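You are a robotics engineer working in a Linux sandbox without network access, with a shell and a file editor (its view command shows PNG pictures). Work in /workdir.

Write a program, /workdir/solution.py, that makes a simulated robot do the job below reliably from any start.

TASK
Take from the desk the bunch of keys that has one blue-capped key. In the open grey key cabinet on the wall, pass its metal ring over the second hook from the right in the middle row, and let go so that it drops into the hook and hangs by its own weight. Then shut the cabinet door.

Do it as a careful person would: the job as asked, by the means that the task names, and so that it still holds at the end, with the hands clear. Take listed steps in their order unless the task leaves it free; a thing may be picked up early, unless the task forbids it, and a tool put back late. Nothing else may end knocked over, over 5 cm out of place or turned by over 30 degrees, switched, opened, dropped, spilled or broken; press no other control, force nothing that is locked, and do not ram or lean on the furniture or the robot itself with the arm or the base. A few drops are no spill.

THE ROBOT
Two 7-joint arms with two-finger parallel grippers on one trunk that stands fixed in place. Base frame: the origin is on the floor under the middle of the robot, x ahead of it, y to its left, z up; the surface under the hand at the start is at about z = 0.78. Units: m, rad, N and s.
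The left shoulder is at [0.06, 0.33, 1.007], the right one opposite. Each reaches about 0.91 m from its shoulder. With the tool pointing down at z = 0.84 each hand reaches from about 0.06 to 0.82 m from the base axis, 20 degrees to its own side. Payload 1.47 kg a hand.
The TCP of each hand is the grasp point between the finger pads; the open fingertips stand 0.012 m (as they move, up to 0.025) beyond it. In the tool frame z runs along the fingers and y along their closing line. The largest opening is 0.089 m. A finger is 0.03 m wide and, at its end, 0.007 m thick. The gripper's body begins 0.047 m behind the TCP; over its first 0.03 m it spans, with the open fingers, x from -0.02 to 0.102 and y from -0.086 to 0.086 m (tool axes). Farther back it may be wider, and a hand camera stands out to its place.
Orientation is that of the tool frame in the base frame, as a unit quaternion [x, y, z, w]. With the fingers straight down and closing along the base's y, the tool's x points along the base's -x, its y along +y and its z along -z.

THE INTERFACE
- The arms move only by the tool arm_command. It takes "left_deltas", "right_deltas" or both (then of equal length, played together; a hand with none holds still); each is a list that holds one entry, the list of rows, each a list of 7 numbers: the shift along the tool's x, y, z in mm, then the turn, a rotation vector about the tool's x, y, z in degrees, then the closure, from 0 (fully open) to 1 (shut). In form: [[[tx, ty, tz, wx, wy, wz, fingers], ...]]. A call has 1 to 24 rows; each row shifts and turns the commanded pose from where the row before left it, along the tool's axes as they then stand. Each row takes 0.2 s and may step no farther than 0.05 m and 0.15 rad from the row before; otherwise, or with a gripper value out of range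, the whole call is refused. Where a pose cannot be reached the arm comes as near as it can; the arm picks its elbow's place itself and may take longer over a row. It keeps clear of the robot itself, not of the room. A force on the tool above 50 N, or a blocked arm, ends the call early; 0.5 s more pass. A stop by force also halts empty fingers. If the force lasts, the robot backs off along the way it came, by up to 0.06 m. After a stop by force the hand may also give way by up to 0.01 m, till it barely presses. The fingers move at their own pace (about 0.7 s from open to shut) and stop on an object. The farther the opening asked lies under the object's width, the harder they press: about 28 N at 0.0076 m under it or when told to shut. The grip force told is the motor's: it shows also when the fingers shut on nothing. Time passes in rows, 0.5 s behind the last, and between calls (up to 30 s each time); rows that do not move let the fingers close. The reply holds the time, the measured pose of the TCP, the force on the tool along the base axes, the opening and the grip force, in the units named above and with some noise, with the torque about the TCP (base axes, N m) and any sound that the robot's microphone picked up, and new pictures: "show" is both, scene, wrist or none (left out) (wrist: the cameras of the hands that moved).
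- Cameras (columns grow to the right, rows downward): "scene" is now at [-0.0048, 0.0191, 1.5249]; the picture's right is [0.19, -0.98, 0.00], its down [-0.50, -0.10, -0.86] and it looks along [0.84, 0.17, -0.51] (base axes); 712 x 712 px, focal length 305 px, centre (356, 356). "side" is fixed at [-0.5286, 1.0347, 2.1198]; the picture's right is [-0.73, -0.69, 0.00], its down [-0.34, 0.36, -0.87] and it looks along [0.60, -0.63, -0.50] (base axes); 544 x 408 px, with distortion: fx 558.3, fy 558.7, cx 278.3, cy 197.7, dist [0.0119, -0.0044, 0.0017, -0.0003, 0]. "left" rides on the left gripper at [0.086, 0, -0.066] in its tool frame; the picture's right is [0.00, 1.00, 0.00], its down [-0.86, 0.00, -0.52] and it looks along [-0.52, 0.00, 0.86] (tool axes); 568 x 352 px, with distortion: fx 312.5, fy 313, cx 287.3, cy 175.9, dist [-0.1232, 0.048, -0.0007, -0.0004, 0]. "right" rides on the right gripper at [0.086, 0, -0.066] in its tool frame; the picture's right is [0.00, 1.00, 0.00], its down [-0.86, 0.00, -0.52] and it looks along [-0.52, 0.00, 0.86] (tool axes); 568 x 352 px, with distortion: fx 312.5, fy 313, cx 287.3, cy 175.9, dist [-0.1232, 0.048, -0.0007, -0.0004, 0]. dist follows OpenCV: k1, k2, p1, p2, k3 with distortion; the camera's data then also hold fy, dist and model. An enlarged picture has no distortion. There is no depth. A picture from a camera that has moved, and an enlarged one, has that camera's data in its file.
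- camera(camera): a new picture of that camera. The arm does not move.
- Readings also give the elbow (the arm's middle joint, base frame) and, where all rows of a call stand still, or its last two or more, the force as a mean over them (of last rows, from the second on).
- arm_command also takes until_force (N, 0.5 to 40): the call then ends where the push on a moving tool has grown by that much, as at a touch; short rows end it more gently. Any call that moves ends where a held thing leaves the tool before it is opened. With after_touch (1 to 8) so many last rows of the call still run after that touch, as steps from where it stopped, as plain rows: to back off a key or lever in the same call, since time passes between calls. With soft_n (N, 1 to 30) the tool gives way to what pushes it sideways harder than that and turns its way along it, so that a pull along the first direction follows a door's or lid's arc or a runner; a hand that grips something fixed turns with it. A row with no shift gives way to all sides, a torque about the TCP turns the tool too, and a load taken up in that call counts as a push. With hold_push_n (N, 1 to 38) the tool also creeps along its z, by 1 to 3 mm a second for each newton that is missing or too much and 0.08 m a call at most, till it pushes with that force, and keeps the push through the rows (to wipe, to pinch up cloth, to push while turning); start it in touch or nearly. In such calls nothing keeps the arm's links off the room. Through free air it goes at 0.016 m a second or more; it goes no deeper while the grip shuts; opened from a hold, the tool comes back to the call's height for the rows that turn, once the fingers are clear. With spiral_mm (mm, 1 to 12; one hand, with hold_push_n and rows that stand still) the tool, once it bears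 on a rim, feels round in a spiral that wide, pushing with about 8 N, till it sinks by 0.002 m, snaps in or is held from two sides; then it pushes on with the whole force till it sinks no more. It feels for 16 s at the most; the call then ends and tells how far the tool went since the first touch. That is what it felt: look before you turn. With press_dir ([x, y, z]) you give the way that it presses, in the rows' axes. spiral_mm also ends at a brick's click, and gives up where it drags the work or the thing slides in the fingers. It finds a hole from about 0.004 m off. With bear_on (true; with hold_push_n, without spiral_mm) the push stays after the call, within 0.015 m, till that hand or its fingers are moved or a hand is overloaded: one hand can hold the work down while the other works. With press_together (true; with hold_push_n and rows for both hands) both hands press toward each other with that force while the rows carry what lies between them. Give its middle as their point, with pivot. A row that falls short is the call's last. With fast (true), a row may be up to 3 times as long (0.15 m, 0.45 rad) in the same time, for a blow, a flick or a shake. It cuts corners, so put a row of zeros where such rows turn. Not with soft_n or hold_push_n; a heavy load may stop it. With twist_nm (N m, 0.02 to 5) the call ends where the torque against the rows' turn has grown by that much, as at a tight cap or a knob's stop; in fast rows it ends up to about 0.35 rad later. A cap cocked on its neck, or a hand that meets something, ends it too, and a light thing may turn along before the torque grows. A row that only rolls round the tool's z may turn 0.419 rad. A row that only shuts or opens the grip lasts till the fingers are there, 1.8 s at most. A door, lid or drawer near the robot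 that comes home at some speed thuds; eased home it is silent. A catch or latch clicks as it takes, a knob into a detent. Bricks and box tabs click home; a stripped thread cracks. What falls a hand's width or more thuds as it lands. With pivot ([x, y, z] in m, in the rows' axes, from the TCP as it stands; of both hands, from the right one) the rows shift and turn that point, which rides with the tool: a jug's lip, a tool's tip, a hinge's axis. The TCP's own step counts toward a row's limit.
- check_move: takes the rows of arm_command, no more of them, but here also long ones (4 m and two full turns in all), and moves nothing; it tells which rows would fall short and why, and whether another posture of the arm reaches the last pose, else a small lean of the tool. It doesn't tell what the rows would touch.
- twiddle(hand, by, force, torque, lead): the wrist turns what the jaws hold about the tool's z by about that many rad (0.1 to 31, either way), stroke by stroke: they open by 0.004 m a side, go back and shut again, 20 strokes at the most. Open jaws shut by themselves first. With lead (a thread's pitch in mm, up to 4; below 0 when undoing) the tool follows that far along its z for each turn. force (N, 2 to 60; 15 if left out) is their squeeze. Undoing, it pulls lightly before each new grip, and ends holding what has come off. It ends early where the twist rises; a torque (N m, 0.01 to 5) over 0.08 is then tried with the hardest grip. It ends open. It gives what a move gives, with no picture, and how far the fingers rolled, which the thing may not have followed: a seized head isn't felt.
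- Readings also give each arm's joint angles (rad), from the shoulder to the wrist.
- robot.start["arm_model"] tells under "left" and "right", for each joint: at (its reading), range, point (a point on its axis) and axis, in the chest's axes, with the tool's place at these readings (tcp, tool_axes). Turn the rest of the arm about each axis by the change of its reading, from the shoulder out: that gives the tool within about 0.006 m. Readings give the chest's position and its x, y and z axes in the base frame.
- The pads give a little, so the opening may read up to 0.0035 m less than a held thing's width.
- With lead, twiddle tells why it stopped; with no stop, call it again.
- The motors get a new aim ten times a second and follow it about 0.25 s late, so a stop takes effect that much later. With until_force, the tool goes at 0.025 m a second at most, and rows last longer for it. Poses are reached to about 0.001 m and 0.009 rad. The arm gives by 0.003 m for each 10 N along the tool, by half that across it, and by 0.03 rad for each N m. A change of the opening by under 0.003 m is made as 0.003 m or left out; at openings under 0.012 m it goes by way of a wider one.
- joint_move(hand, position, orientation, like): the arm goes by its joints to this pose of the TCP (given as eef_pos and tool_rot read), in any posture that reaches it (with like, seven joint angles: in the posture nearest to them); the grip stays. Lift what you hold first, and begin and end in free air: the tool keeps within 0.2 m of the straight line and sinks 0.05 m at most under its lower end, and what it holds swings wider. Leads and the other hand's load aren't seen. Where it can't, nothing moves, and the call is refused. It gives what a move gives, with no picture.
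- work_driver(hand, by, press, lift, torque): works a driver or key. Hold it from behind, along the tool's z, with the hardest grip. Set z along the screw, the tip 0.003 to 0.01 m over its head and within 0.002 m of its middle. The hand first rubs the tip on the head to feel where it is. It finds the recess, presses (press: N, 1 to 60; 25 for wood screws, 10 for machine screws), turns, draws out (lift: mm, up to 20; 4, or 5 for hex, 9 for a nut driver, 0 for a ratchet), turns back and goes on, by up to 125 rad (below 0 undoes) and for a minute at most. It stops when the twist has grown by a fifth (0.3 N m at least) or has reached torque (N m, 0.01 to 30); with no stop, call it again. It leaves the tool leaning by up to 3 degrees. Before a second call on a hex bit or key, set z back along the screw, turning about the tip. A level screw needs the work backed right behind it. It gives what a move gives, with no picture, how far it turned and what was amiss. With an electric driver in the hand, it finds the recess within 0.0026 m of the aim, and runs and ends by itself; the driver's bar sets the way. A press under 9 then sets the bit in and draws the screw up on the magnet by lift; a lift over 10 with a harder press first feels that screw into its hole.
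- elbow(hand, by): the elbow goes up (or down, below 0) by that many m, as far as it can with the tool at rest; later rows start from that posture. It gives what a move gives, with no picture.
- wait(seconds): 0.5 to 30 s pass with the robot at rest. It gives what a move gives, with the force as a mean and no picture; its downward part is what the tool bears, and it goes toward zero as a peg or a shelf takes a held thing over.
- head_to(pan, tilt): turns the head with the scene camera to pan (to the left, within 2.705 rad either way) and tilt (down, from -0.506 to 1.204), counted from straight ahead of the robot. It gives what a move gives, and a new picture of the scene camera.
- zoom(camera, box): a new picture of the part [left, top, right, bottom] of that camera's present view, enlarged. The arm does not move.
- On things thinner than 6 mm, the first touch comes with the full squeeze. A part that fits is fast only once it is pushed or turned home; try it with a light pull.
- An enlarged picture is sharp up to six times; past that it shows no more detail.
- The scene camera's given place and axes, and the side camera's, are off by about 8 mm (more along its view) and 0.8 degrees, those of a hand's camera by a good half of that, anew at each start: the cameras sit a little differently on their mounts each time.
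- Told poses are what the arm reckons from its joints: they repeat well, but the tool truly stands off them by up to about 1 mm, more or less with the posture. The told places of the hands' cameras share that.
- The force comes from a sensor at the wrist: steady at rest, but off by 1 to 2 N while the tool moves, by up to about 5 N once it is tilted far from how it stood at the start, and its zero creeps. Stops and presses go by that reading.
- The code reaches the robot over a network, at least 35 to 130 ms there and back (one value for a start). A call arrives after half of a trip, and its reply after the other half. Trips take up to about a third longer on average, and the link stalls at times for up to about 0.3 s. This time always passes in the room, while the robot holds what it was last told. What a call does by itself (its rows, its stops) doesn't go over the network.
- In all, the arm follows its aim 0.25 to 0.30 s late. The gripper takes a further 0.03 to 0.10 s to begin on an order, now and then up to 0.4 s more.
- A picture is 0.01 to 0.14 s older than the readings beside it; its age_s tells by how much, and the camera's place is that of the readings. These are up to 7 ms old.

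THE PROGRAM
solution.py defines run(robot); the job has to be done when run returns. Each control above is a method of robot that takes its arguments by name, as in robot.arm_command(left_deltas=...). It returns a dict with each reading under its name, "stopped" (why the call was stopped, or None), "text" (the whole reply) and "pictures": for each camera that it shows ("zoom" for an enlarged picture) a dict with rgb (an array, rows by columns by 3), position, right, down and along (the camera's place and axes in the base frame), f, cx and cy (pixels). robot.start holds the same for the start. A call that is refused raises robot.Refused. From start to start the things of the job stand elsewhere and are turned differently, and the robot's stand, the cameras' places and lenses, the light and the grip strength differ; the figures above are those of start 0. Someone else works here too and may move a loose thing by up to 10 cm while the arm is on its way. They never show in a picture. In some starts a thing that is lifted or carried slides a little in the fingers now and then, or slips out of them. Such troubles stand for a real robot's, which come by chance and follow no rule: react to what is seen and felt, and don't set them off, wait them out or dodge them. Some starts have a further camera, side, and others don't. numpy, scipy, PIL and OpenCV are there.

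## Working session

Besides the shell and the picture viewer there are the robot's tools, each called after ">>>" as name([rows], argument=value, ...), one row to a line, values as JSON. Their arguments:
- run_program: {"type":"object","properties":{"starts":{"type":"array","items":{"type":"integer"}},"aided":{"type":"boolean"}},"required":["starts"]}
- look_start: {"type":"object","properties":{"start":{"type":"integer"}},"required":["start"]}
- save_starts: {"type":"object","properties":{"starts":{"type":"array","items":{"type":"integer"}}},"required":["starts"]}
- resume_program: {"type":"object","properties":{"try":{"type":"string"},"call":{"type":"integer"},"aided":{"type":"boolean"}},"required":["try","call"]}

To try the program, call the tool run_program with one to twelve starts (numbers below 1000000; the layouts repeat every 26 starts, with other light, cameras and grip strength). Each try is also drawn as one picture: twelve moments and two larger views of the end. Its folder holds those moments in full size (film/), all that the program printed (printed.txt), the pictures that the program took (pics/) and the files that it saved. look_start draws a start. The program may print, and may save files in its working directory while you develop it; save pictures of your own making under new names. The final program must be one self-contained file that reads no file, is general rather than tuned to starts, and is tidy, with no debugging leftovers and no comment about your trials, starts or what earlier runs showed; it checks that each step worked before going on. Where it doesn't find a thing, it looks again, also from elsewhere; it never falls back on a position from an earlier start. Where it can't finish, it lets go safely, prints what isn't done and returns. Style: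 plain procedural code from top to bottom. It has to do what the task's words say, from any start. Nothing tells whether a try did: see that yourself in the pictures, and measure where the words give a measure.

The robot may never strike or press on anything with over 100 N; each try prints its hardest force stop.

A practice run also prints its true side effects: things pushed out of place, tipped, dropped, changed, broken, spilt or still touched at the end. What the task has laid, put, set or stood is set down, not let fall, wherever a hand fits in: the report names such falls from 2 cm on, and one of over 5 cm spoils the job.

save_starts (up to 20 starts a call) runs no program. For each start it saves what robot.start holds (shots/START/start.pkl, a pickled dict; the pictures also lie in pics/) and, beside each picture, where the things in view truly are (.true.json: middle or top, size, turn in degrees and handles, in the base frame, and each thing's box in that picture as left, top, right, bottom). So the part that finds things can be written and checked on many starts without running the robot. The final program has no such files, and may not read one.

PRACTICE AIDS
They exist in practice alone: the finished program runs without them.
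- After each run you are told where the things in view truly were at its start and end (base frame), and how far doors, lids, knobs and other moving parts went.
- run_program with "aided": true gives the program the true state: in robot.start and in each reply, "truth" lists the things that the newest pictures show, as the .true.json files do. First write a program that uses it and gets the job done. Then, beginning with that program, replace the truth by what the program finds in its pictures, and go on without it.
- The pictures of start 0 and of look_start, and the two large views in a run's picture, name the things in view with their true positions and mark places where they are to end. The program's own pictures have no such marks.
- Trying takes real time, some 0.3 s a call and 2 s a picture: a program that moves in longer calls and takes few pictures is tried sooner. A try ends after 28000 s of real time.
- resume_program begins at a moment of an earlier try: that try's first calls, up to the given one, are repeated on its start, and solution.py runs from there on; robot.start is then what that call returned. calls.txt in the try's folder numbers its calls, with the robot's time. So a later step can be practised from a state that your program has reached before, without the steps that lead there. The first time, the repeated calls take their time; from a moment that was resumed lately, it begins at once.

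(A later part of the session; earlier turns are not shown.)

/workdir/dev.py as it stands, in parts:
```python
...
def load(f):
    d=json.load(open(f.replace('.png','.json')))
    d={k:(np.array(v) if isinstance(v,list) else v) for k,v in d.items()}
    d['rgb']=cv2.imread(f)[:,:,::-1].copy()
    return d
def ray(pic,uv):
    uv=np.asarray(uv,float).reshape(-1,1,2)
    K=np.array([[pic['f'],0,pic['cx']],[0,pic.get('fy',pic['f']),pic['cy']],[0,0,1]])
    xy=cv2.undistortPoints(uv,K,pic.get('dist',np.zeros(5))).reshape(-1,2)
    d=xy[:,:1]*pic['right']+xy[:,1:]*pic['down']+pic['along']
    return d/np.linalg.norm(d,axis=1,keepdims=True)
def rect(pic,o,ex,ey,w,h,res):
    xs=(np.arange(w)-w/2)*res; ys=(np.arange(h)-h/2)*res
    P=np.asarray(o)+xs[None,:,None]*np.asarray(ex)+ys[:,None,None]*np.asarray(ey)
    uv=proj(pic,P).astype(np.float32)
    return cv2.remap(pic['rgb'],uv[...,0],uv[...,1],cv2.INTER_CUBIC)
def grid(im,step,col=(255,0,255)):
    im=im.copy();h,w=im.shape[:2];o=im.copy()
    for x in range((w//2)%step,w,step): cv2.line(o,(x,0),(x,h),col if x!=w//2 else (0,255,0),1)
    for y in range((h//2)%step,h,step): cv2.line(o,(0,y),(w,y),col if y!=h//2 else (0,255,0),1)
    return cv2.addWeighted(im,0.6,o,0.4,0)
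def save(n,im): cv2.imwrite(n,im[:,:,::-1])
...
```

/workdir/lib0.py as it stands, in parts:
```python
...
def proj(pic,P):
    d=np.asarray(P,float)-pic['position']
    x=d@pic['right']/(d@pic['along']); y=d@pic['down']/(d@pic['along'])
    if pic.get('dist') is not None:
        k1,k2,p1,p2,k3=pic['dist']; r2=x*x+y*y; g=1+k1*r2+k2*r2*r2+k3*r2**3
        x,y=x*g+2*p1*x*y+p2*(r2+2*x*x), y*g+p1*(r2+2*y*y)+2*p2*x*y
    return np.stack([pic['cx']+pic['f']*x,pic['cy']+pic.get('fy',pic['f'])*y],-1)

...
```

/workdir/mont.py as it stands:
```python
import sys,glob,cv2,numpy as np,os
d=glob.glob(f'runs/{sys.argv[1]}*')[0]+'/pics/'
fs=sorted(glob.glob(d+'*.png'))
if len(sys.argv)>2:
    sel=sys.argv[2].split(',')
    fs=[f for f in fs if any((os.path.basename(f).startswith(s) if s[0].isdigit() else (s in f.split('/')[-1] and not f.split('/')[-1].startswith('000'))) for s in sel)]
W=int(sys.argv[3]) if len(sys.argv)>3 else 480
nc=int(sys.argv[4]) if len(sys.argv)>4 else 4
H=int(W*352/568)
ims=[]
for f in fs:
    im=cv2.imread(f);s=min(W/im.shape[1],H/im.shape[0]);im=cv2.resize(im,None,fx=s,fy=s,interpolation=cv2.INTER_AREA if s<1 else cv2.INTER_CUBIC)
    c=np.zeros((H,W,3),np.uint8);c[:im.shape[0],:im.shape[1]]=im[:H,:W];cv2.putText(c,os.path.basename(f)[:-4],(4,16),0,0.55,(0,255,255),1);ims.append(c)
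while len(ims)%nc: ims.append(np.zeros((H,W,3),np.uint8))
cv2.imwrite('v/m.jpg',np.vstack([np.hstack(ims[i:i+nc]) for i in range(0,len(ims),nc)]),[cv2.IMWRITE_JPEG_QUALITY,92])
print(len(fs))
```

>>> run_program(starts=[1,0], aided=true)

```text
start 1: the program ran to its end; ended at 84 s after 42 calls; force stops 0; side effects: none; picture: runs/006_start1/film.png
truly, at the start (base frame, m): bunch of keys middle [0.289, -0.099, 0.783], turned -39.0 degrees; middle fourth key hook top [0.766, -0.053, 1.388], turned -90.0 degrees; key cabinet door middle [0.563, 0.18, 1.38], turned to 105.0 degrees (shut 0.0, open 105.0); right code wheel middle [0.713, 0.39, 1.308], turned to 0.0 degrees (shut 0.0, open 300.0); middle code wheel middle [0.713, 0.45, 1.308], turned to 0.0 degrees (shut 0.0, open 300.0); key safe door middle [0.723, 0.449, 1.283], turned to 0.0 degrees (shut 0.0, open 110.0); alarm test key middle [0.355, 0.302, 0.806], slid to -0.0 (shut 0.0, open 0.002); alarm battery flap middle [0.407, 0.33, 0.805], turned to -0.0 degrees (shut 0.0, open 110.0); left code wheel middle [0.713, 0.51, 1.308], turned to 0.0 degrees (shut 0.0, open 300.0); carbon monoxide alarm middle [0.375, 0.33, 0.792], turned -90.0 degrees; alkaline battery middle [0.399, 0.328, 0.791], turned -90.0 degrees; key card middle [0.34, -0.34, 0.781], turned -104.0 degrees
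truly, at the end (base frame, m): bunch of keys middle [0.765, -0.053, 1.357], turned 150.0 degrees; middle fourth key hook top [0.766, -0.053, 1.388], turned -90.0 degrees; key cabinet door middle [0.718, -0.001, 1.38], turned to -0.0 degrees (shut 0.0, open 105.0); bunch of keys middle [0.766, -0.105, 1.357], turned -145.0 degrees; bunch of keys middle [0.766, 0.0, 1.467], turned -145.0 degrees; key card middle [0.34, -0.34, 0.781], turned -104.0 degrees; new key card middle [0.37, -0.48, 0.781], turned -82.0 degrees; erase key middle [0.516, -0.486, 0.804], slid to -0.0 (shut 0.0, open 0.002); write key middle [0.55, -0.486, 0.804], slid to -0.0 (shut 0.0, open 0.002); terminal OK key middle [0.449, -0.179, 0.816], slid to -0.0 (shut 0.0, open 0.002); nights dial middle [0.615, -0.47, 0.857], turned to 0.0 degrees (shut 0.0, open 200.0); mug middle [0.328, -0.774, 0.896], turned -130.0 degrees; terminal 9 key middle [0.474, -0.179, 0.816], slid to -0.0 (shut 0.0, open 0.002); key card encoder middle [0.57, -0.43, 0.815], turned -90.0 degrees; print key middle [0.565, 0.075, 0.867], slid to -0.0 (shut 0.0, open 0.002); terminal 0 key middle [0.449, -0.15, 0.816], slid to -0.0 (shut 0.0, open 0.002)
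truly, parts that move: key cabinet door turns from 0 (shut) to 105 (open) degrees: 105 at the start, -0 to 105 on the way, -0 at the end; right code wheel turns from 0 (shut) to 300 (open) degrees: 0 at the start, 0 to 0 on the way, 0 at the end; middle code wheel turns from 0 (shut) to 300 (open) degrees: 0 at the start, 0 to 0 on the way, 0 at the end; key safe door turns from 0 (shut) to 110 (open) degrees: 0 at the start, 0 to 0 on the way, 0 at the end; alarm test key slides from 0 (shut) to 2 (open) mm: -0 at the start, -0 to -0 on the way, -0 at the end; alarm battery flap turns from 0 (shut) to 110 (open) degrees: -0 at the start, -0 to -0 on the way, -0 at the end; left code wheel turns from 0 (shut) to 300 (open) degrees: 0 at the start, 0 to 0 on the way, 0 at the end; terminal C key slides from 0 (shut) to 2 (open) mm: -0 at the start, -0 to -0 on the way, -0 at the end
.3 [0.67, -0.91, -0.7, 2.44, 1.12, 0.73, -1.69]  []
   arc 64.7 [0.4544, 0.0911, 1.2501] F [-0.6, -0.3, 0.7] w 0.0 22.1 [0.68, -0.68, -0.09, 2.39, 2.17, 0.23, -2.23]  []
[71.4]
   arc 68.3 [0.538, -0.0349, 1.2489] F [-0.8, 0.0, 1.0] w 0.0 22.1 [-0.17, -0.24, 0.78, 1.9, 2.91, 0.17, -2.74]  []
[36.0]
   arc 71.3 [0.6517, -0.0865, 1.2505] F [-1.2, -0.3, 1.1] w 0.0 22.2 [-1.56, -0.56, 1.96, 1.4, 2.72, 0.1, -2.21]  ['heard: click']
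[-0.0]
   press 75.7 [0.6857, -0.0892, 1.2506] F [-1.0, -0.3, 1.1] w 0.0 22.4 [-1.76, -0.63, 2.12, 1.24, 2.6, 0.05, -2.07] stopped in row 19 (left hand): the force on the tool changed by as muc []
[-0.0] [ 0.68775786 -0.08958565  1.25      ]
   press 77.0 [0.6859, -0.0893, 1.2506] F [-1.0, -0.2, 1.3] w 0.0 22.0 [-1.76, -0.63, 2.11, 1.24, 2.59, 0.05, -2.06] stopped in row 3 (left hand): the force on the tool changed by as much []
[-0.0] [ 0.68775786 -0.08958565  1.25      ]
   press 78.5 [0.686, -0.0891, 1.2506] F [-3.7, 0.3, 1.1] w 0.0 22.4 [-1.76, -0.63, 2.11, 1.24, 2.58, 0.05, -2.05] stopped in row 4 (left hand): the force on the tool changed by as much []
[-0.0] [ 0.68775786 -0.08958565  1.25      ]
   press 80.4 [0.6858, -0.0897, 1.25] F [-4.2, 1.4, 1.2] w 0.0 22.2 [-1.75, -0.65, 2.1, 1.23, 2.58, 0.04, -2.03] stopped in row 6 (left hand): the force on the tool changed by as much []
[-0.0] [ 0.68775786 -0.08958565  1.25      ]
time: 80.4
left_eef_pos: [0.6858, -0.0897, 1.25]
left_tool_rot: [0.687, -0.167, 0.687, 0.166]
left_contact_force: [-4.2, 1.4, 1.2]
left_wrist_torque: [0.1, 0.07, 0.06]
left_width: 0.0
left_grasp_force: 22.2
left_joint angles: [-1.754, -0.648, 2.1, 1.23, 2.576, 0.042, -2.033]
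left_elbow: [0.1408, 0.1439, 1.225]
right_eef_pos: [0.3001, -0.4187, 1.0994]
right_tool_rot: [1.0, 0.0, 0.001, -0.002]
right_contact_force: [0.6, 0.1, 0.0]
right_wrist_torque: [-0.01, 0.08, 0.0]
right_width: 0.0
right_grasp_force: 22.1
right_joint angles: [0.211, -0.812, -0.333, 2.276, -0.237, 1.646, -0.04]
right_elbow: [-0.1109, -0.3839, 1.2451]
left joints allow a turn about the tool's z of: [2.793, -5.76]
chest position: [-0.0001, 0.0003, 1.007]
chest axes: [[1.0, 0.0, 0.0001], [0.0, 1.0, -0.0001], [-0.0001, 0.0001, 1.0]]
head pan, tilt: [0.124, 0.562]
stopped in row 6 (left hand): the force on the tool changed by as much as was asked; the commanded pose now lies on the row's line, as far along as the tool got
   off 83.7 [0.5394, -0.0898, 1.2509] F [-1.0, -0.3, 1.0] w 0.0 21.9 [-0.96, -0.72, 1.44, 1.72, 2.69, 0.06, -1.98]  []
[-0.0]

start 0: the program ran to its end; ended at 75 s after 34 calls; force stops 0; side effects: none; picture: runs/006_start0/film.png
truly, at the start (base frame, m): bunch of keys middle [0.355, -0.195, 0.783], turned -29.0 degrees; middle fourth key hook top [0.866, 0.047, 1.388], turned -90.0 degrees; key cabinet door middle [0.663, 0.28, 1.38], turned to 105.0 degrees (shut 0.0, open 105.0); alarm test key middle [0.455, 0.402, 0.806], slid to -0.0 (shut 0.0, open 0.002)
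truly, at the end (base frame, m): bunch of keys middle [0.863, 0.047, 1.358], turned 171.0 degrees; middle fourth key hook top [0.866, 0.047, 1.388], turned -90.0 degrees; key cabinet door middle [0.818, 0.099, 1.38], turned to -0.0 degrees (shut 0.0, open 105.0); bunch of keys middle [0.866, -0.005, 1.357], turned -145.0 degrees; bunch of keys middle [0.866, 0.1, 1.467], turned -145.0 degrees; card terminal plug middle [0.896, -0.05, 0.91], turned -90.0 degrees; label printer plug middle [0.896, 0.2, 0.91], turned -90.0 degrees; printer cover middle [0.735, 0.2, 0.87], turned to -0.0 degrees (shut 0.0, open 100.0); mug middle [0.428, -0.674, 0.896], turned -130.0 degrees; print key middle [0.665, 0.175, 0.867], slid to -0.0 (shut 0.0, open 0.002); printer power key middle [0.665, 0.23, 0.867], slid to -0.0 (shut 0.0, open 0.002)
truly, parts that move: key cabinet door turns from 0 (shut) to 105 (open) degrees: 105 at the start, -0 to 105 on the way, -0 at the end; alarm test key slides from 0 (shut) to 2 (open) mm: -0 at the start, -0 to -0 on the way, -0 at the end; terminal C key slides from 0 (shut) to 2 (open) mm: -0 at the start, -0 to -0 on the way, -0 at the end; terminal 0 key slides from 0 (shut) to 2 (open) mm: -0 at the start, -0 to -0 on the way, -0 at the end; terminal 7 key slides from 0 (shut) to 2 (open) mm: -0 at the start, -0 to -0 on the way, -0 at the end; print key slides from 0 (shut) to 2 (open) mm: -0 at the start, -0 to -0 on the way, -0 at the end; printer power key slides from 0 (shut) to 2 (open) mm: -0 at the start, -0 to -0 on the way, -0 at the end; terminal OK key slides from 0 (shut) to 2 (open) mm: -0 at the start, -0 to -0 on the way, -0 at the end
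: [1.322, 1.393]}
   away 42.4 [0.4656, 0.047, 1.0703] F [0.2, 0.4, -0.3] w 0.0 22.2 [1.24, 0.07, -0.65, 1.68, 0.04, 1.41, 0.18]  []
   lower 44.0 [0.3001, 0.0477, 1.0699] F [0.3, 0.1, -0.3] w 0.0 22.1 [1.38, -0.4, -0.41, 2.11, -0.16, 1.42, 0.62]  []
   pre 47.5 [0.4867, 0.3831, 1.13] F [1.6, -2.3, -0.5] w 0.0 22.5 [0.9, -1.19, -1.21, 2.47, 0.62, 0.7, -1.71]  []
   by door 48.9 [0.5683, 0.3814, 1.2503] F [1.6, -1.9, -0.7] w 0.0 23.1 [1.2, -1.0, -1.17, 2.06, 0.65, 0.72, -1.52]  []
   arc 51.9 [0.5533, 0.1904, 1.2503] F [0.8, -2.7, -0.6] w 0.0 23.1 [1.54, -1.02, -0.85, 2.38, 0.91, -0.23, -1.6]  []
[69.8]
   arc 54.8 [0.6371, 0.0634, 1.2493] F [0.4, -2.7, -0.1] w 0.0 22.8 [2.34, -0.84, -1.27, 2.01, 0.69, -0.76, -1.44]  []
[36.2]
   arc 57.6 [0.7505, 0.0103, 1.2502] F [-0.1, -3.4, -0.5] w 0.0 22.4 [3.0, -0.83, -1.8, 1.33, 0.78, -0.72, -1.57]  ['heard: click']
[-0.0]
   press 64.0 [0.7827, 0.0224, 1.2459] F [-0.1, -3.2, -0.2] w 0.0 22.1 [3.06, -0.99, -1.65, 1.13, 0.76, -0.74, -1.82]  []
[-0.0] [0.78640196 0.00725424 1.25      ]
   press 67.3 [0.786, 0.0252, 1.2453] F [-2.8, -2.7, -0.5] w 0.0 22.0 [3.06, -1.0, -1.65, 1.12, 0.75, -0.73, -1.82]  []
[-0.0] [0.78640196 0.00725424 1.25      ]
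   press 70.5 [0.7861, 0.0254, 1.2453] F [-9.9, -3.9, 0.2] w 0.0 22.9 [3.05, -0.99, -1.65, 1.13, 0.75, -0.72, -1.82]  []
[-0.0] [0.78640196 0.00725424 1.25      ]
   press 73.8 [0.7861, 0.0255, 1.2453] F [-16.5, -5.8, -0.3] w 0.0 22.4 [3.05, -0.99, -1.65, 1.13, 0.76, -0.71, -1.82]  []
[-0.0] [0.78640196 0.00725424 1.25      ]
time: 73.8
left_eef_pos: [0.7861, 0.0255, 1.2453]
left_tool_rot: [0.695, -0.123, 0.696, 0.133]
left_contact_force: [-16.5, -5.8, -0.3]
left_wrist_torque: [-0.05, 0.1, 0.32]
left_width: 0.0
left_grasp_force: 22.4
left_joint angles: [3.047, -0.991, -1.651, 1.129, 0.759, -0.712, -1.82]
left_elbow: [0.3111, 0.3011, 1.1642]
right_eef_pos: [0.2492, -0.5, 1.23]
right_tool_rot: [0.0, 1.0, 0.0, 0.0]
right_contact_force: [-0.2, 0.1, -0.1]
right_wrist_torque: [-0.01, -0.04, 0.0]
right_width: 0.0887
right_grasp_force: 0.0
right_joint angles: [1.11, -1.065, -0.503, 1.672, -0.648, 2.365, -2.786]
right_elbow: [-0.021, -0.5509, 1.1891]
left joints allow a turn about the tool's z of: [1.396, -4.887]
chest position: [-0.0006, -0.0001, 1.0071]
chest axes: [[1.0, 0.0, 0.0006], [0.0, 1.0, 0.0001], [-0.0006, -0.0001, 1.0]]
head pan, tilt: [0.194, 0.539]
   off 74.8 [0.7816, 0.0271, 1.2439] F [-0.1, -2.8, -0.2] w 0.0 22.4 [3.06, -1.02, -1.61, 1.13, 0.72, -0.78, -1.84]  []
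[-0.0]
```

```bash
cd /workdir; cut -c1-190 runs/006_start1/printed.txt | head -26; echo; cut -c1-190 runs/006_start0/printed.txt | head -17;  python3 mont.py 006_start0 left,zoom 426 4
```

```text
   hover 2.3 [0.3125, -0.1172, 0.8998] F [0.3, 0.7, -0.4] w 0.0889 0.0 [0.71, -0.38, -0.0, 2.62, -0.0, 0.91, -1.78]  []
   low 4.8 [0.3135, -0.117, 0.8252] F [0.4, 0.4, 0.1] w 0.0148 0.1 [0.71, -0.21, -0.01, 2.73, 0.0, 0.62, -1.79]  []
   touch 7.7 [0.3129, -0.1171, 0.8049] F [0.6, 0.3, 0.2] w 0.0148 0.3 [0.7, -0.14, -0.01, 2.74, -0.0, 0.55, -1.78] stopped in row 7 (right hand): the force on the tool changed by as muc []
   shut 8.9 [0.3128, -0.1172, 0.8049] F [0.5, -0.1, 0.0] w 0.0087 26.4 [0.7, -0.14, -0.0, 2.74, -0.0, 0.55, -1.78]  []
   lift 10.6 [0.3127, -0.1177, 0.8456] F [-0.1, 0.5, -0.9] w 0.0087 26.8 [0.7, -0.26, -0.0, 2.7, -0.0, 0.7, -1.78]  []
   turned 15.3 [0.3665, -0.0532, 0.9693] F [0.5, 0.2, -0.1] w 0.0084 26.8 [0.46, -0.2, 0.26, 2.24, 0.06, 1.09, 0.22]  []
   standoff 17.9 [0.5089, -0.0545, 1.2106] F [0.4, 0.7, 0.3] w 0.0 22.3 [0.12, -0.46, 0.39, 2.27, -0.38, 0.28, 0.56] stopped in row 10 (right hand): the held thing left the tool; the comm ['
   hover 22.8 [0.6491, -0.0191, 0.8999] F [0.1, 0.5, 0.3] w 0.0148 0.1 [0.46, 0.77, 0.04, 1.13, -0.02, 1.25, 0.14]  []
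   low 24.9 [0.6491, -0.02, 0.8255] F [0.2, 0.3, -0.4] w 0.0148 0.0 [0.46, 0.83, 0.04, 1.23, -0.03, 1.08, 0.14]  []
   touch 27.9 [0.6491, -0.0192, 0.8049] F [0.0, 0.4, 0.4] w 0.0148 0.1 [0.46, 0.86, 0.04, 1.25, -0.03, 1.04, 0.14] stopped in row 8 (right hand): the force on the tool changed by as muc []
   shut 29.2 [0.6491, -0.0192, 0.8049] F [0.4, 0.4, 0.1] w 0.0087 26.7 [0.46, 0.86, 0.04, 1.25, -0.03, 1.03, 0.14]  []
   lift 30.9 [0.6489, -0.0195, 0.8453] F [0.2, 0.4, -0.4] w 0.0084 27.0 [0.46, 0.81, 0.04, 1.22, -0.03, 1.12, 0.14]  []
   turned 33.9 [0.3645, -0.0536, 0.9675] F [0.0, 0.4, -1.0] w 0.0084 27.1 [0.57, -0.19, 0.16, 2.24, 0.04, 1.09, 0.24]  []
   standoff 38.4 [0.6648, -0.0568, 1.3397] F [0.2, 0.0, 0.0] w 0.0084 26.8 [-1.39, -0.45, 1.44, 1.76, -0.64, -0.26, 1.08]  []
{'name': 'bunch of keys', 'centre': [0.687, -0.053, 1.367], 'size': [0.07, 0.064, 0.007], 'yaw': 109.0, 'tilt': 90, 'foot_top_z': [1.331, 1.403]}
   near 39.6 [0.7109, -0.0583, 1.3379] F [0.2, 0.5, 0.3] w 0.0084 27.6 [-1.75, -0.44, 1.79, 1.59, -0.63, -0.24, 1.05]  []
   tip 41.6 [0.7341, -0.057, 1.3376] F [-0.1, 1.2, 2.6] w 0.0084 27.3 [-1.96, -0.44, 2.0, 1.49, -0.64, -0.2, 1.03]  []
STOP stopped in row 2 (right hand): the force on the tool changed by as much as was asked; the commanded pose now lies on the row's line, as far along as the tool got
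   in 42.7 [0.7343, -0.057, 1.3362] F [0.3, 0.3, 0.0] w 0.0084 26.6 [-1.96, -0.44, 2.01, 1.49, -0.64, -0.19, 1.02] stopped in row 2 (right hand): the force on the tool changed by as muc []
STOP stopped in row 2 (right hand): the force on the tool changed by as much as was asked; the commanded pose now lies on the row's line, as far along as the tool got
   down 43.9 [0.7342, -0.0567, 1.3362] F [0.2, 0.5, -0.6] w 0.0087 27.3 [-1.96, -0.44, 2.01, 1.49, -0.64, -0.2, 1.02] stopped in row 2 (right hand): the force on the tool changed by as muc [
[ 0.74275234 -0.05730377  1.324     ]
{'name': 'bunch of keys', 'centre': [0.757, -0.053, 1.363], 'size': [0.07, 0.064, 0.007], 'yaw': 148.0, 'tilt': 88, 'foot_top_z': [1.327, 1.399]}
   open 45.2 [0.733, -0.0572, 1.3362] F [0.5, -0.1, -0.2] w 0.0148 0.1 [-1.96, -0.44, 2.0, 1.5, -0.64, -0.2, 1.02]  []
   back 47.5 [0.6645, -0.0717, 1.336] F [0.2, 0.0, 0.1] w 0.0148 0.1 [-1.36, -0.43, 1.41, 1.8, -0.62, -0.28, 1.03]  []
{'name': 'bunch of keys', 'centre': [0.765, -0.053, 1.357], 'size': [0.07, 0.064, 0.007], 'yaw': 150.0, 'tilt': 88, 'foot_top_z': [1.321, 1.393]}

   hover 6.1 [0.3817, -0.2086, 0.8993] F [0.5, 0.2, 0.3] w 0.0887 0.2 [1.02, 0.6, 0.02, 1.4, -0.02, 1.14, -2.58]  []
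   low 9.3 [0.3824, -0.2099, 0.8268] F [0.0, 0.2, 0.0] w 0.0148 0.0 [1.0, 0.68, 0.04, 1.49, -0.03, 0.97, -2.57]  []
   touch 12.0 [0.3812, -0.2091, 0.8056] F [0.0, 0.5, 0.7] w 0.0148 0.1 [1.0, 0.71, 0.05, 1.5, -0.04, 0.94, -2.57] stopped in row 7 (left hand): the force on the tool changed by as much []
   shut 14.1 [0.3807, -0.2085, 0.8056] F [0.3, -0.4, 1.4] w 0.0087 28.4 [1.0, 0.71, 0.05, 1.5, -0.04, 0.94, -2.57]  []
   lift 15.7 [0.3803, -0.2085, 0.8443] F [-0.2, 0.0, -0.5] w 0.0087 28.2 [0.99, 0.65, 0.06, 1.48, -0.04, 1.02, -2.57]  []
   turned 22.5 [0.4649, 0.0486, 0.9712] F [0.1, 0.2, -0.4] w 0.0087 27.8 [1.03, 0.08, -0.43, 1.94, 0.04, 1.12, 0.18]  []
   standoff 27.5 [0.7655, 0.0502, 1.3368] F [-0.5, -3.0, -0.4] w 0.0087 28.0 [0.58, 0.42, -0.41, 1.18, -1.34, -0.01, 1.5]  []
{'name': 'bunch of keys', 'centre': [0.787, 0.044, 1.366], 'size': [0.07, 0.064, 0.007], 'yaw': 84.0, 'tilt': 90, 'foot_top_z': [1.33, 1.403]}
   near 28.8 [0.8109, 0.0522, 1.3375] F [0.2, -2.7, -0.6] w 0.0087 28.0 [0.39, 0.59, -0.17, 0.97, -1.03, 0.05, 1.13]  []
   tip 30.7 [0.8337, 0.0505, 1.3364] F [-0.7, -3.2, -0.6] w 0.0087 27.9 [0.31, 0.73, -0.04, 0.78, -0.91, 0.1, 0.93]  []
   in 31.9 [0.8426, 0.0516, 1.331] F [-0.5, -3.1, -0.7] w 0.0087 28.1 [0.3, 0.78, 0.01, 0.71, -0.87, 0.13, 0.87]  []
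STOP stopped in row 7 (left hand): the force on the tool changed by as much as was asked; the commanded pose now lies on the row's line, as far along as the tool got
   down 33.9 [0.8425, 0.052, 1.3287] F [-0.3, -2.9, 0.0] w 0.0087 27.6 [0.3, 0.77, -0.01, 0.73, -0.88, 0.12, 0.89] stopped in row 7 (left hand): the force on the tool changed by as much []
[0.84275234 0.05130377 1.324     ]
{'name': 'bunch of keys', 'centre': [0.864, 0.046, 1.358], 'size': [0.07, 0.064, 0.007], 'yaw': 95.0, 'tilt': 89, 'foot_top_z': [1.322, 1.394]}
   open 36.0 [0.8438, 0.051, 1.3273] F [-0.5, -3.0, -0.3] w 0.0148 0.1 [0.3, 0.78, 0.01, 0.72, -0.87, 0.12, 0.87]  []
   back 38.3 [0.775, 0.0663, 1.328] F [-0.7, -3.4, -0.1] w 0.0148 0.1 [0.61, 0.44, -0.52, 1.19, -1.3, -0.08, 1.52]  []
22
```

View /workdir/v/m.jpg

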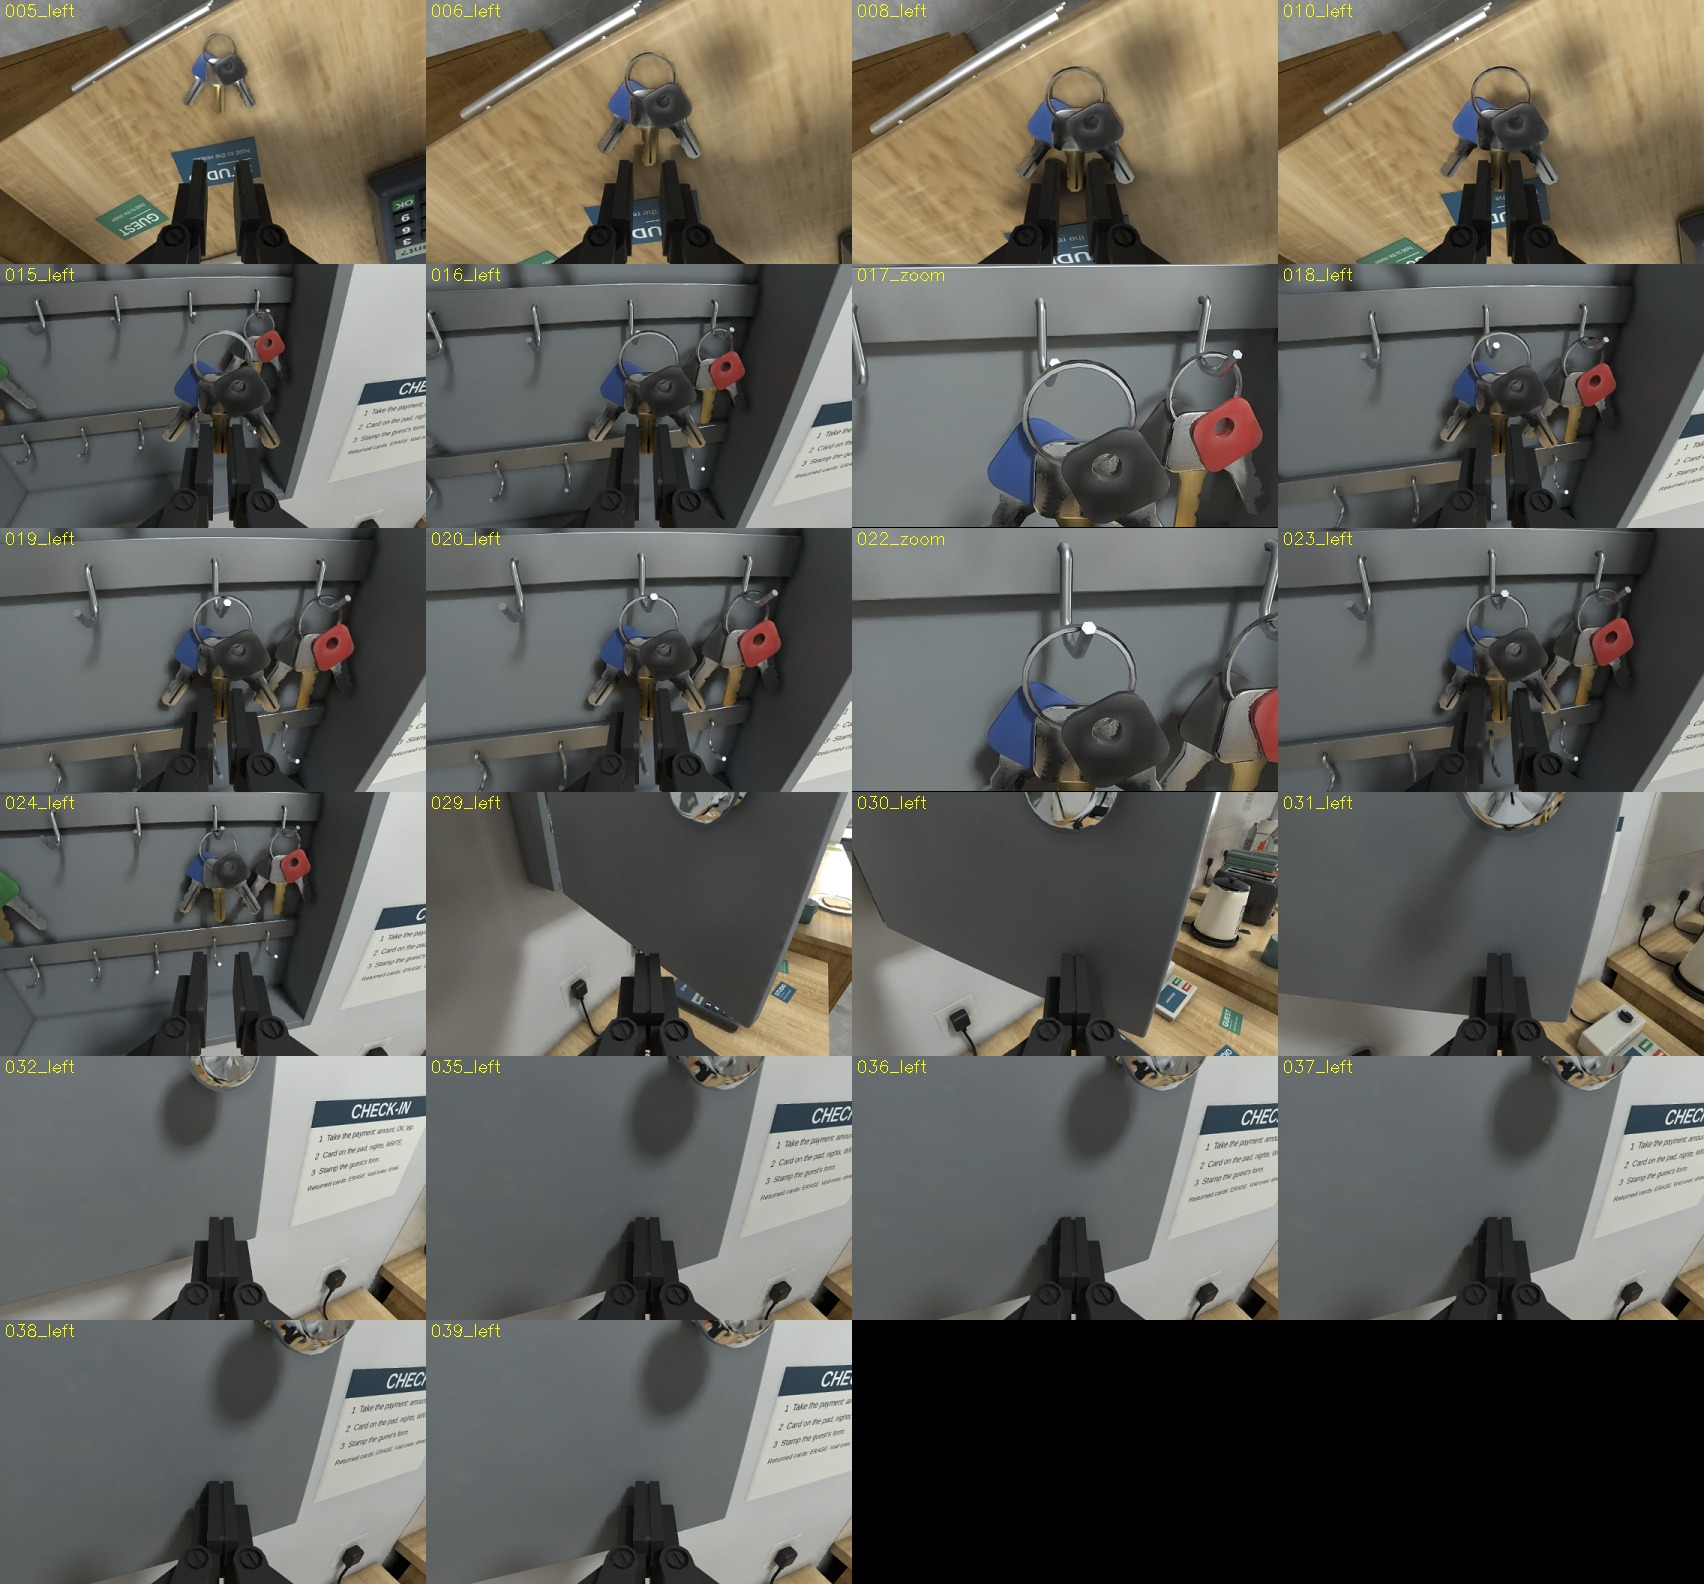

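```bash
cd /workdir; cat > ba.py <<'E'
from dev import *
import glob,itertools,pickle
from scipy.optimize import least_squares
np.set_printoptions(precision=2,suppress=True)
def corr(pic,x):
    A=np.column_stack([pic['right'],pic['down'],pic['along']])
    B=A@Rot.from_rotvec(x[3:6]).as_matrix()
    return dict(pic,position=pic['position']+A@x[:3],right=B[:,0],down=B[:,1],along=B[:,2])
if __name__=='__main__':
    fs=['runs/002_start1/pics/000_right.png','runs/002_start1/pics/004_right.png','runs/002_start1/pics/006_right.png','runs/003_start1/pics/052_right.png','runs/003_start1/pics/054_right.png','runs/003_start1/pics/064_right.png','runs/004_start1/pics/002_right.png','runs/004_start1/pics/004_right.png']+sorted(glob.glob('runs/006_start1/pics/01[0-9]_right.png'))
    pics=[load(f) for f in fs]
    sift=cv2.SIFT_create(contrastThreshold=0.008)
    F=[]
    for p in pics:
        k,d=sift.detectAndCompute(cv2.cvtColor(p['rgb'],cv2.COLOR_RGB2GRAY),None)
        uv=np.array([q.pt for q in k]);F.append((uv,d))
    def onplane(p,uv,z=0.78):
        d=ray(p,uv);return p['position']+d*((z-p['position'][2])/d[:,2])[:,None]
    obs=[]
    # dense patch matching in the rectified plane
    for i,j in itertools.combinations(range(len(pics)),2):
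        res=0.0005
        a,b=[cv2.cvtColor(rect(pics[k],[0.45,-0.1,0.78],[1,0,0],[0,1,0],1100,1100,res),cv2.COLOR_RGB2GRAY).astype(np.float32) for k in (i,j)]
        ok=[cv2.erode((m>45).astype(np.uint8),np.ones((111,111),np.uint8)) for m in (a,b)]
        a,b=[cv2.GaussianBlur(m,(0,0),1.2)-cv2.GaussianBlur(m,(0,0),6) for m in (a,b)]
        n=0
        for y in range(60,1040,30):
            for x in range(60,1040,30):
                if not(ok[0][y,x] and ok[1][y,x]): continue
                if x*res+0.45-550*res<0.235: continue
                r=cv2.matchTemplate(b[y-55:y+56,x-55:x+56],a[y-28:y+29,x-28:x+29],cv2.TM_CCOEFF_NORMED)
                _,m,_,(u,v)=cv2.minMaxLoc(r)
                if m<0.8 or not(0<u<r.shape[1]-1 and 0<v<r.shape[0]-1): continue
                du=0.5*(r[v,u-1]-r[v,u+1])/(r[v,u-1]-2*m+r[v,u+1]);dv=0.5*(r[v-1,u]-r[v+1,u])/(r[v-1,u]-2*m+r[v+1,u])
                A=np.array([0.45+(x-550)*res,-0.1+(y-550)*res,0.78]);B=A+np.array([u+du-27,v+dv-27,0])*res
                obs.append((i,j,proj(pics[i],A),proj(pics[j],B)));n+=1
        if n: print(i,j,n,end='; ')
    G={}
    for i,j,a,b in obs: G.setdefault((i,j),[]).append((a,b))
    def res(x):
        P=[corr(p,x) for p in pics];out=[]
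        for (i,j),L in G.items():
            L=np.array(L);out.append((onplane(P[i],L[:,0])-onplane(P[j],L[:,1]))[:,:2].ravel()*1000)
        return np.concatenate(out)
    s=least_squares(res,np.zeros(6),loss='cauchy',f_scale=0.4,x_scale=0.01)
    print('\n',s.x[:3]*1000,np.degrees(s.x[3:]),np.median(abs(s.fun)),np.median(abs(res(np.zeros(6)))))
    np.save('cal1.npy',s.x)
E
python3 ba.py; python3 -c "
from dev import *
im=load('shots/1/pics/000_right.png')['rgb'][225:352,40:200]
im2=load('runs/003_start1/pics/060_zoom.png')['rgb'][110:351,130:280]
f=lambda im,s:cv2.resize(np.clip(255*(im/255.)**0.5,0,255).astype(np.uint8),None,fx=s,fy=s,interpolation=cv2.INTER_CUBIC)
a=f(im,6);b=f(im2,762/241)
save('v/a.png',np.hstack([a,b[:762]]))
"
```

```text
0 1 50; 0 2 13; 0 3 50; 0 5 307; 0 6 159; 0 7 17; 0 9 1; 1 2 25; 1 3 7; 1 5 23; 1 6 42; 1 7 21; 2 3 5; 2 4 1; 2 5 2; 2 6 16; 2 7 9; 3 4 2; 3 5 33; 3 6 49; 3 7 1; 4 6 2; 5 6 81; 5 7 9; 5 8 4; 6 7 24; 8 9 1; 9 10 4; 9 11 1; 10 11 5; 
 [-3.48  2.45 -4.63] [-0.13 -0.35  0.43] 0.1674320482582814 2.321059194210349
```

View /workdir/v/a.png

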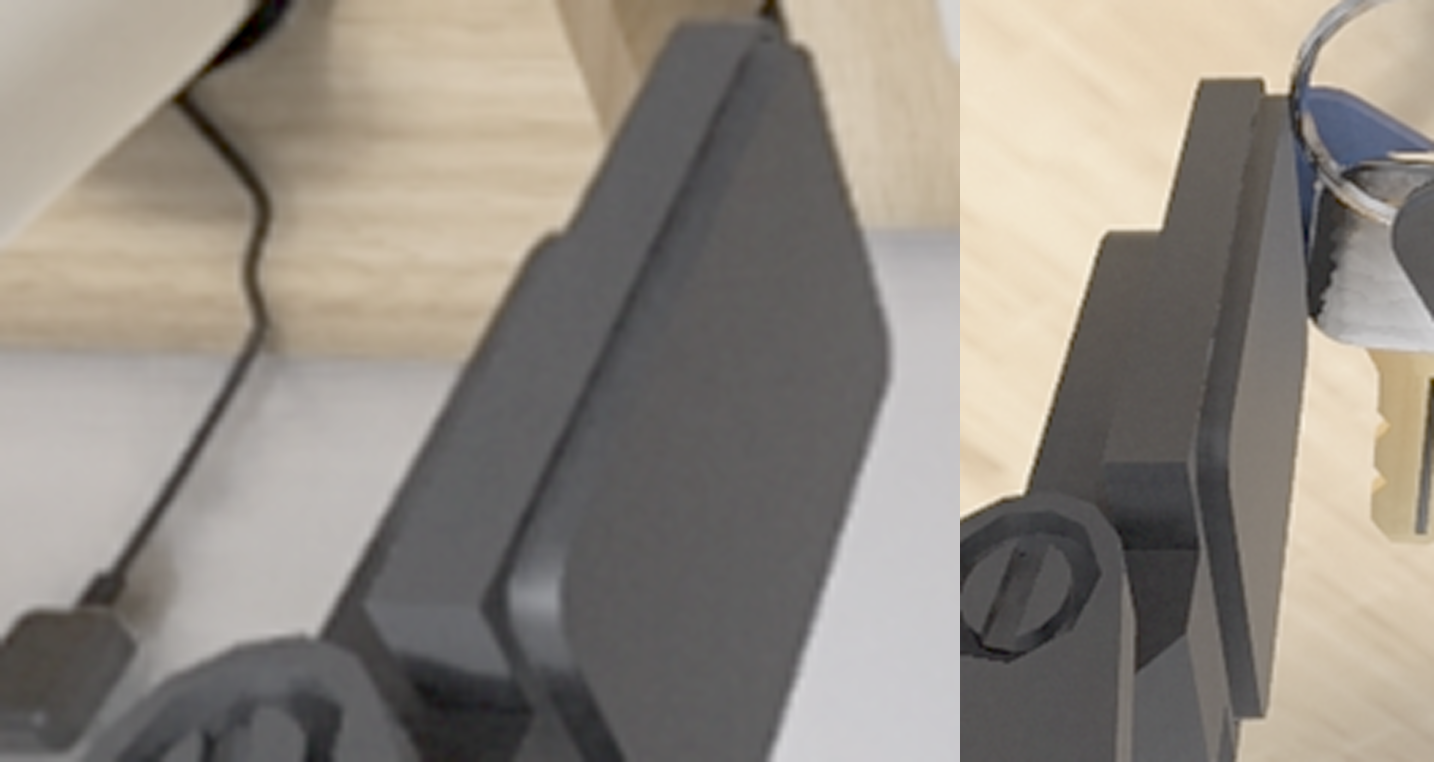

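```bash
cd /workdir; cat > t2.py <<'E'
from ba import *
x=np.load('cal1.npy')
d='runs/003_start1/pics/'
P={f:corr(load(d+f+'_zoom.png'),x) for f in ['003','006','008','010','012']}
tip=[('003',(344,259)),('006',(997-568,210)),('008',(1530-1136,238)),('012',(916-568,601-352))]
X,e=tri([(P[f],uv) for f,uv in tip]);print(X*1000,e)
a=grid(rect(P['006'],[0.766,X[1],1.388],[-1,0,0],[0,0,-1],900,900,0.00005),100)
p=corr(load('runs/002_start1/pics/013_right.png'),x)
b=grid(rect(p,[0.778,0,1.388],[0,-1,0],[0,0,-1],900,900,0.0005),20)
save('v/a.png',np.hstack([a,b]))
an=np.radians(-39+1.5)
ex=np.array([np.cos(an),np.sin(an),0]);ey=np.array([np.sin(an),-np.cos(an),0])
ims=[grid(rect(corr(load('runs/'+f),x),[0.289,-0.099,z],ex,ey,900,800,0.0001),100) for f,z in (('002_start1/pics/008_zoom.png',0.7845),('002_start1/pics/005_zoom.png',0.7845))]
save('v/b.png',np.hstack(ims))
E
python3 t2.py
```

```text
[ 752.72  -52.05 1395.15] [np.float64(0.22), np.float64(0.11), np.float64(0.27), np.float64(0.18)]
```

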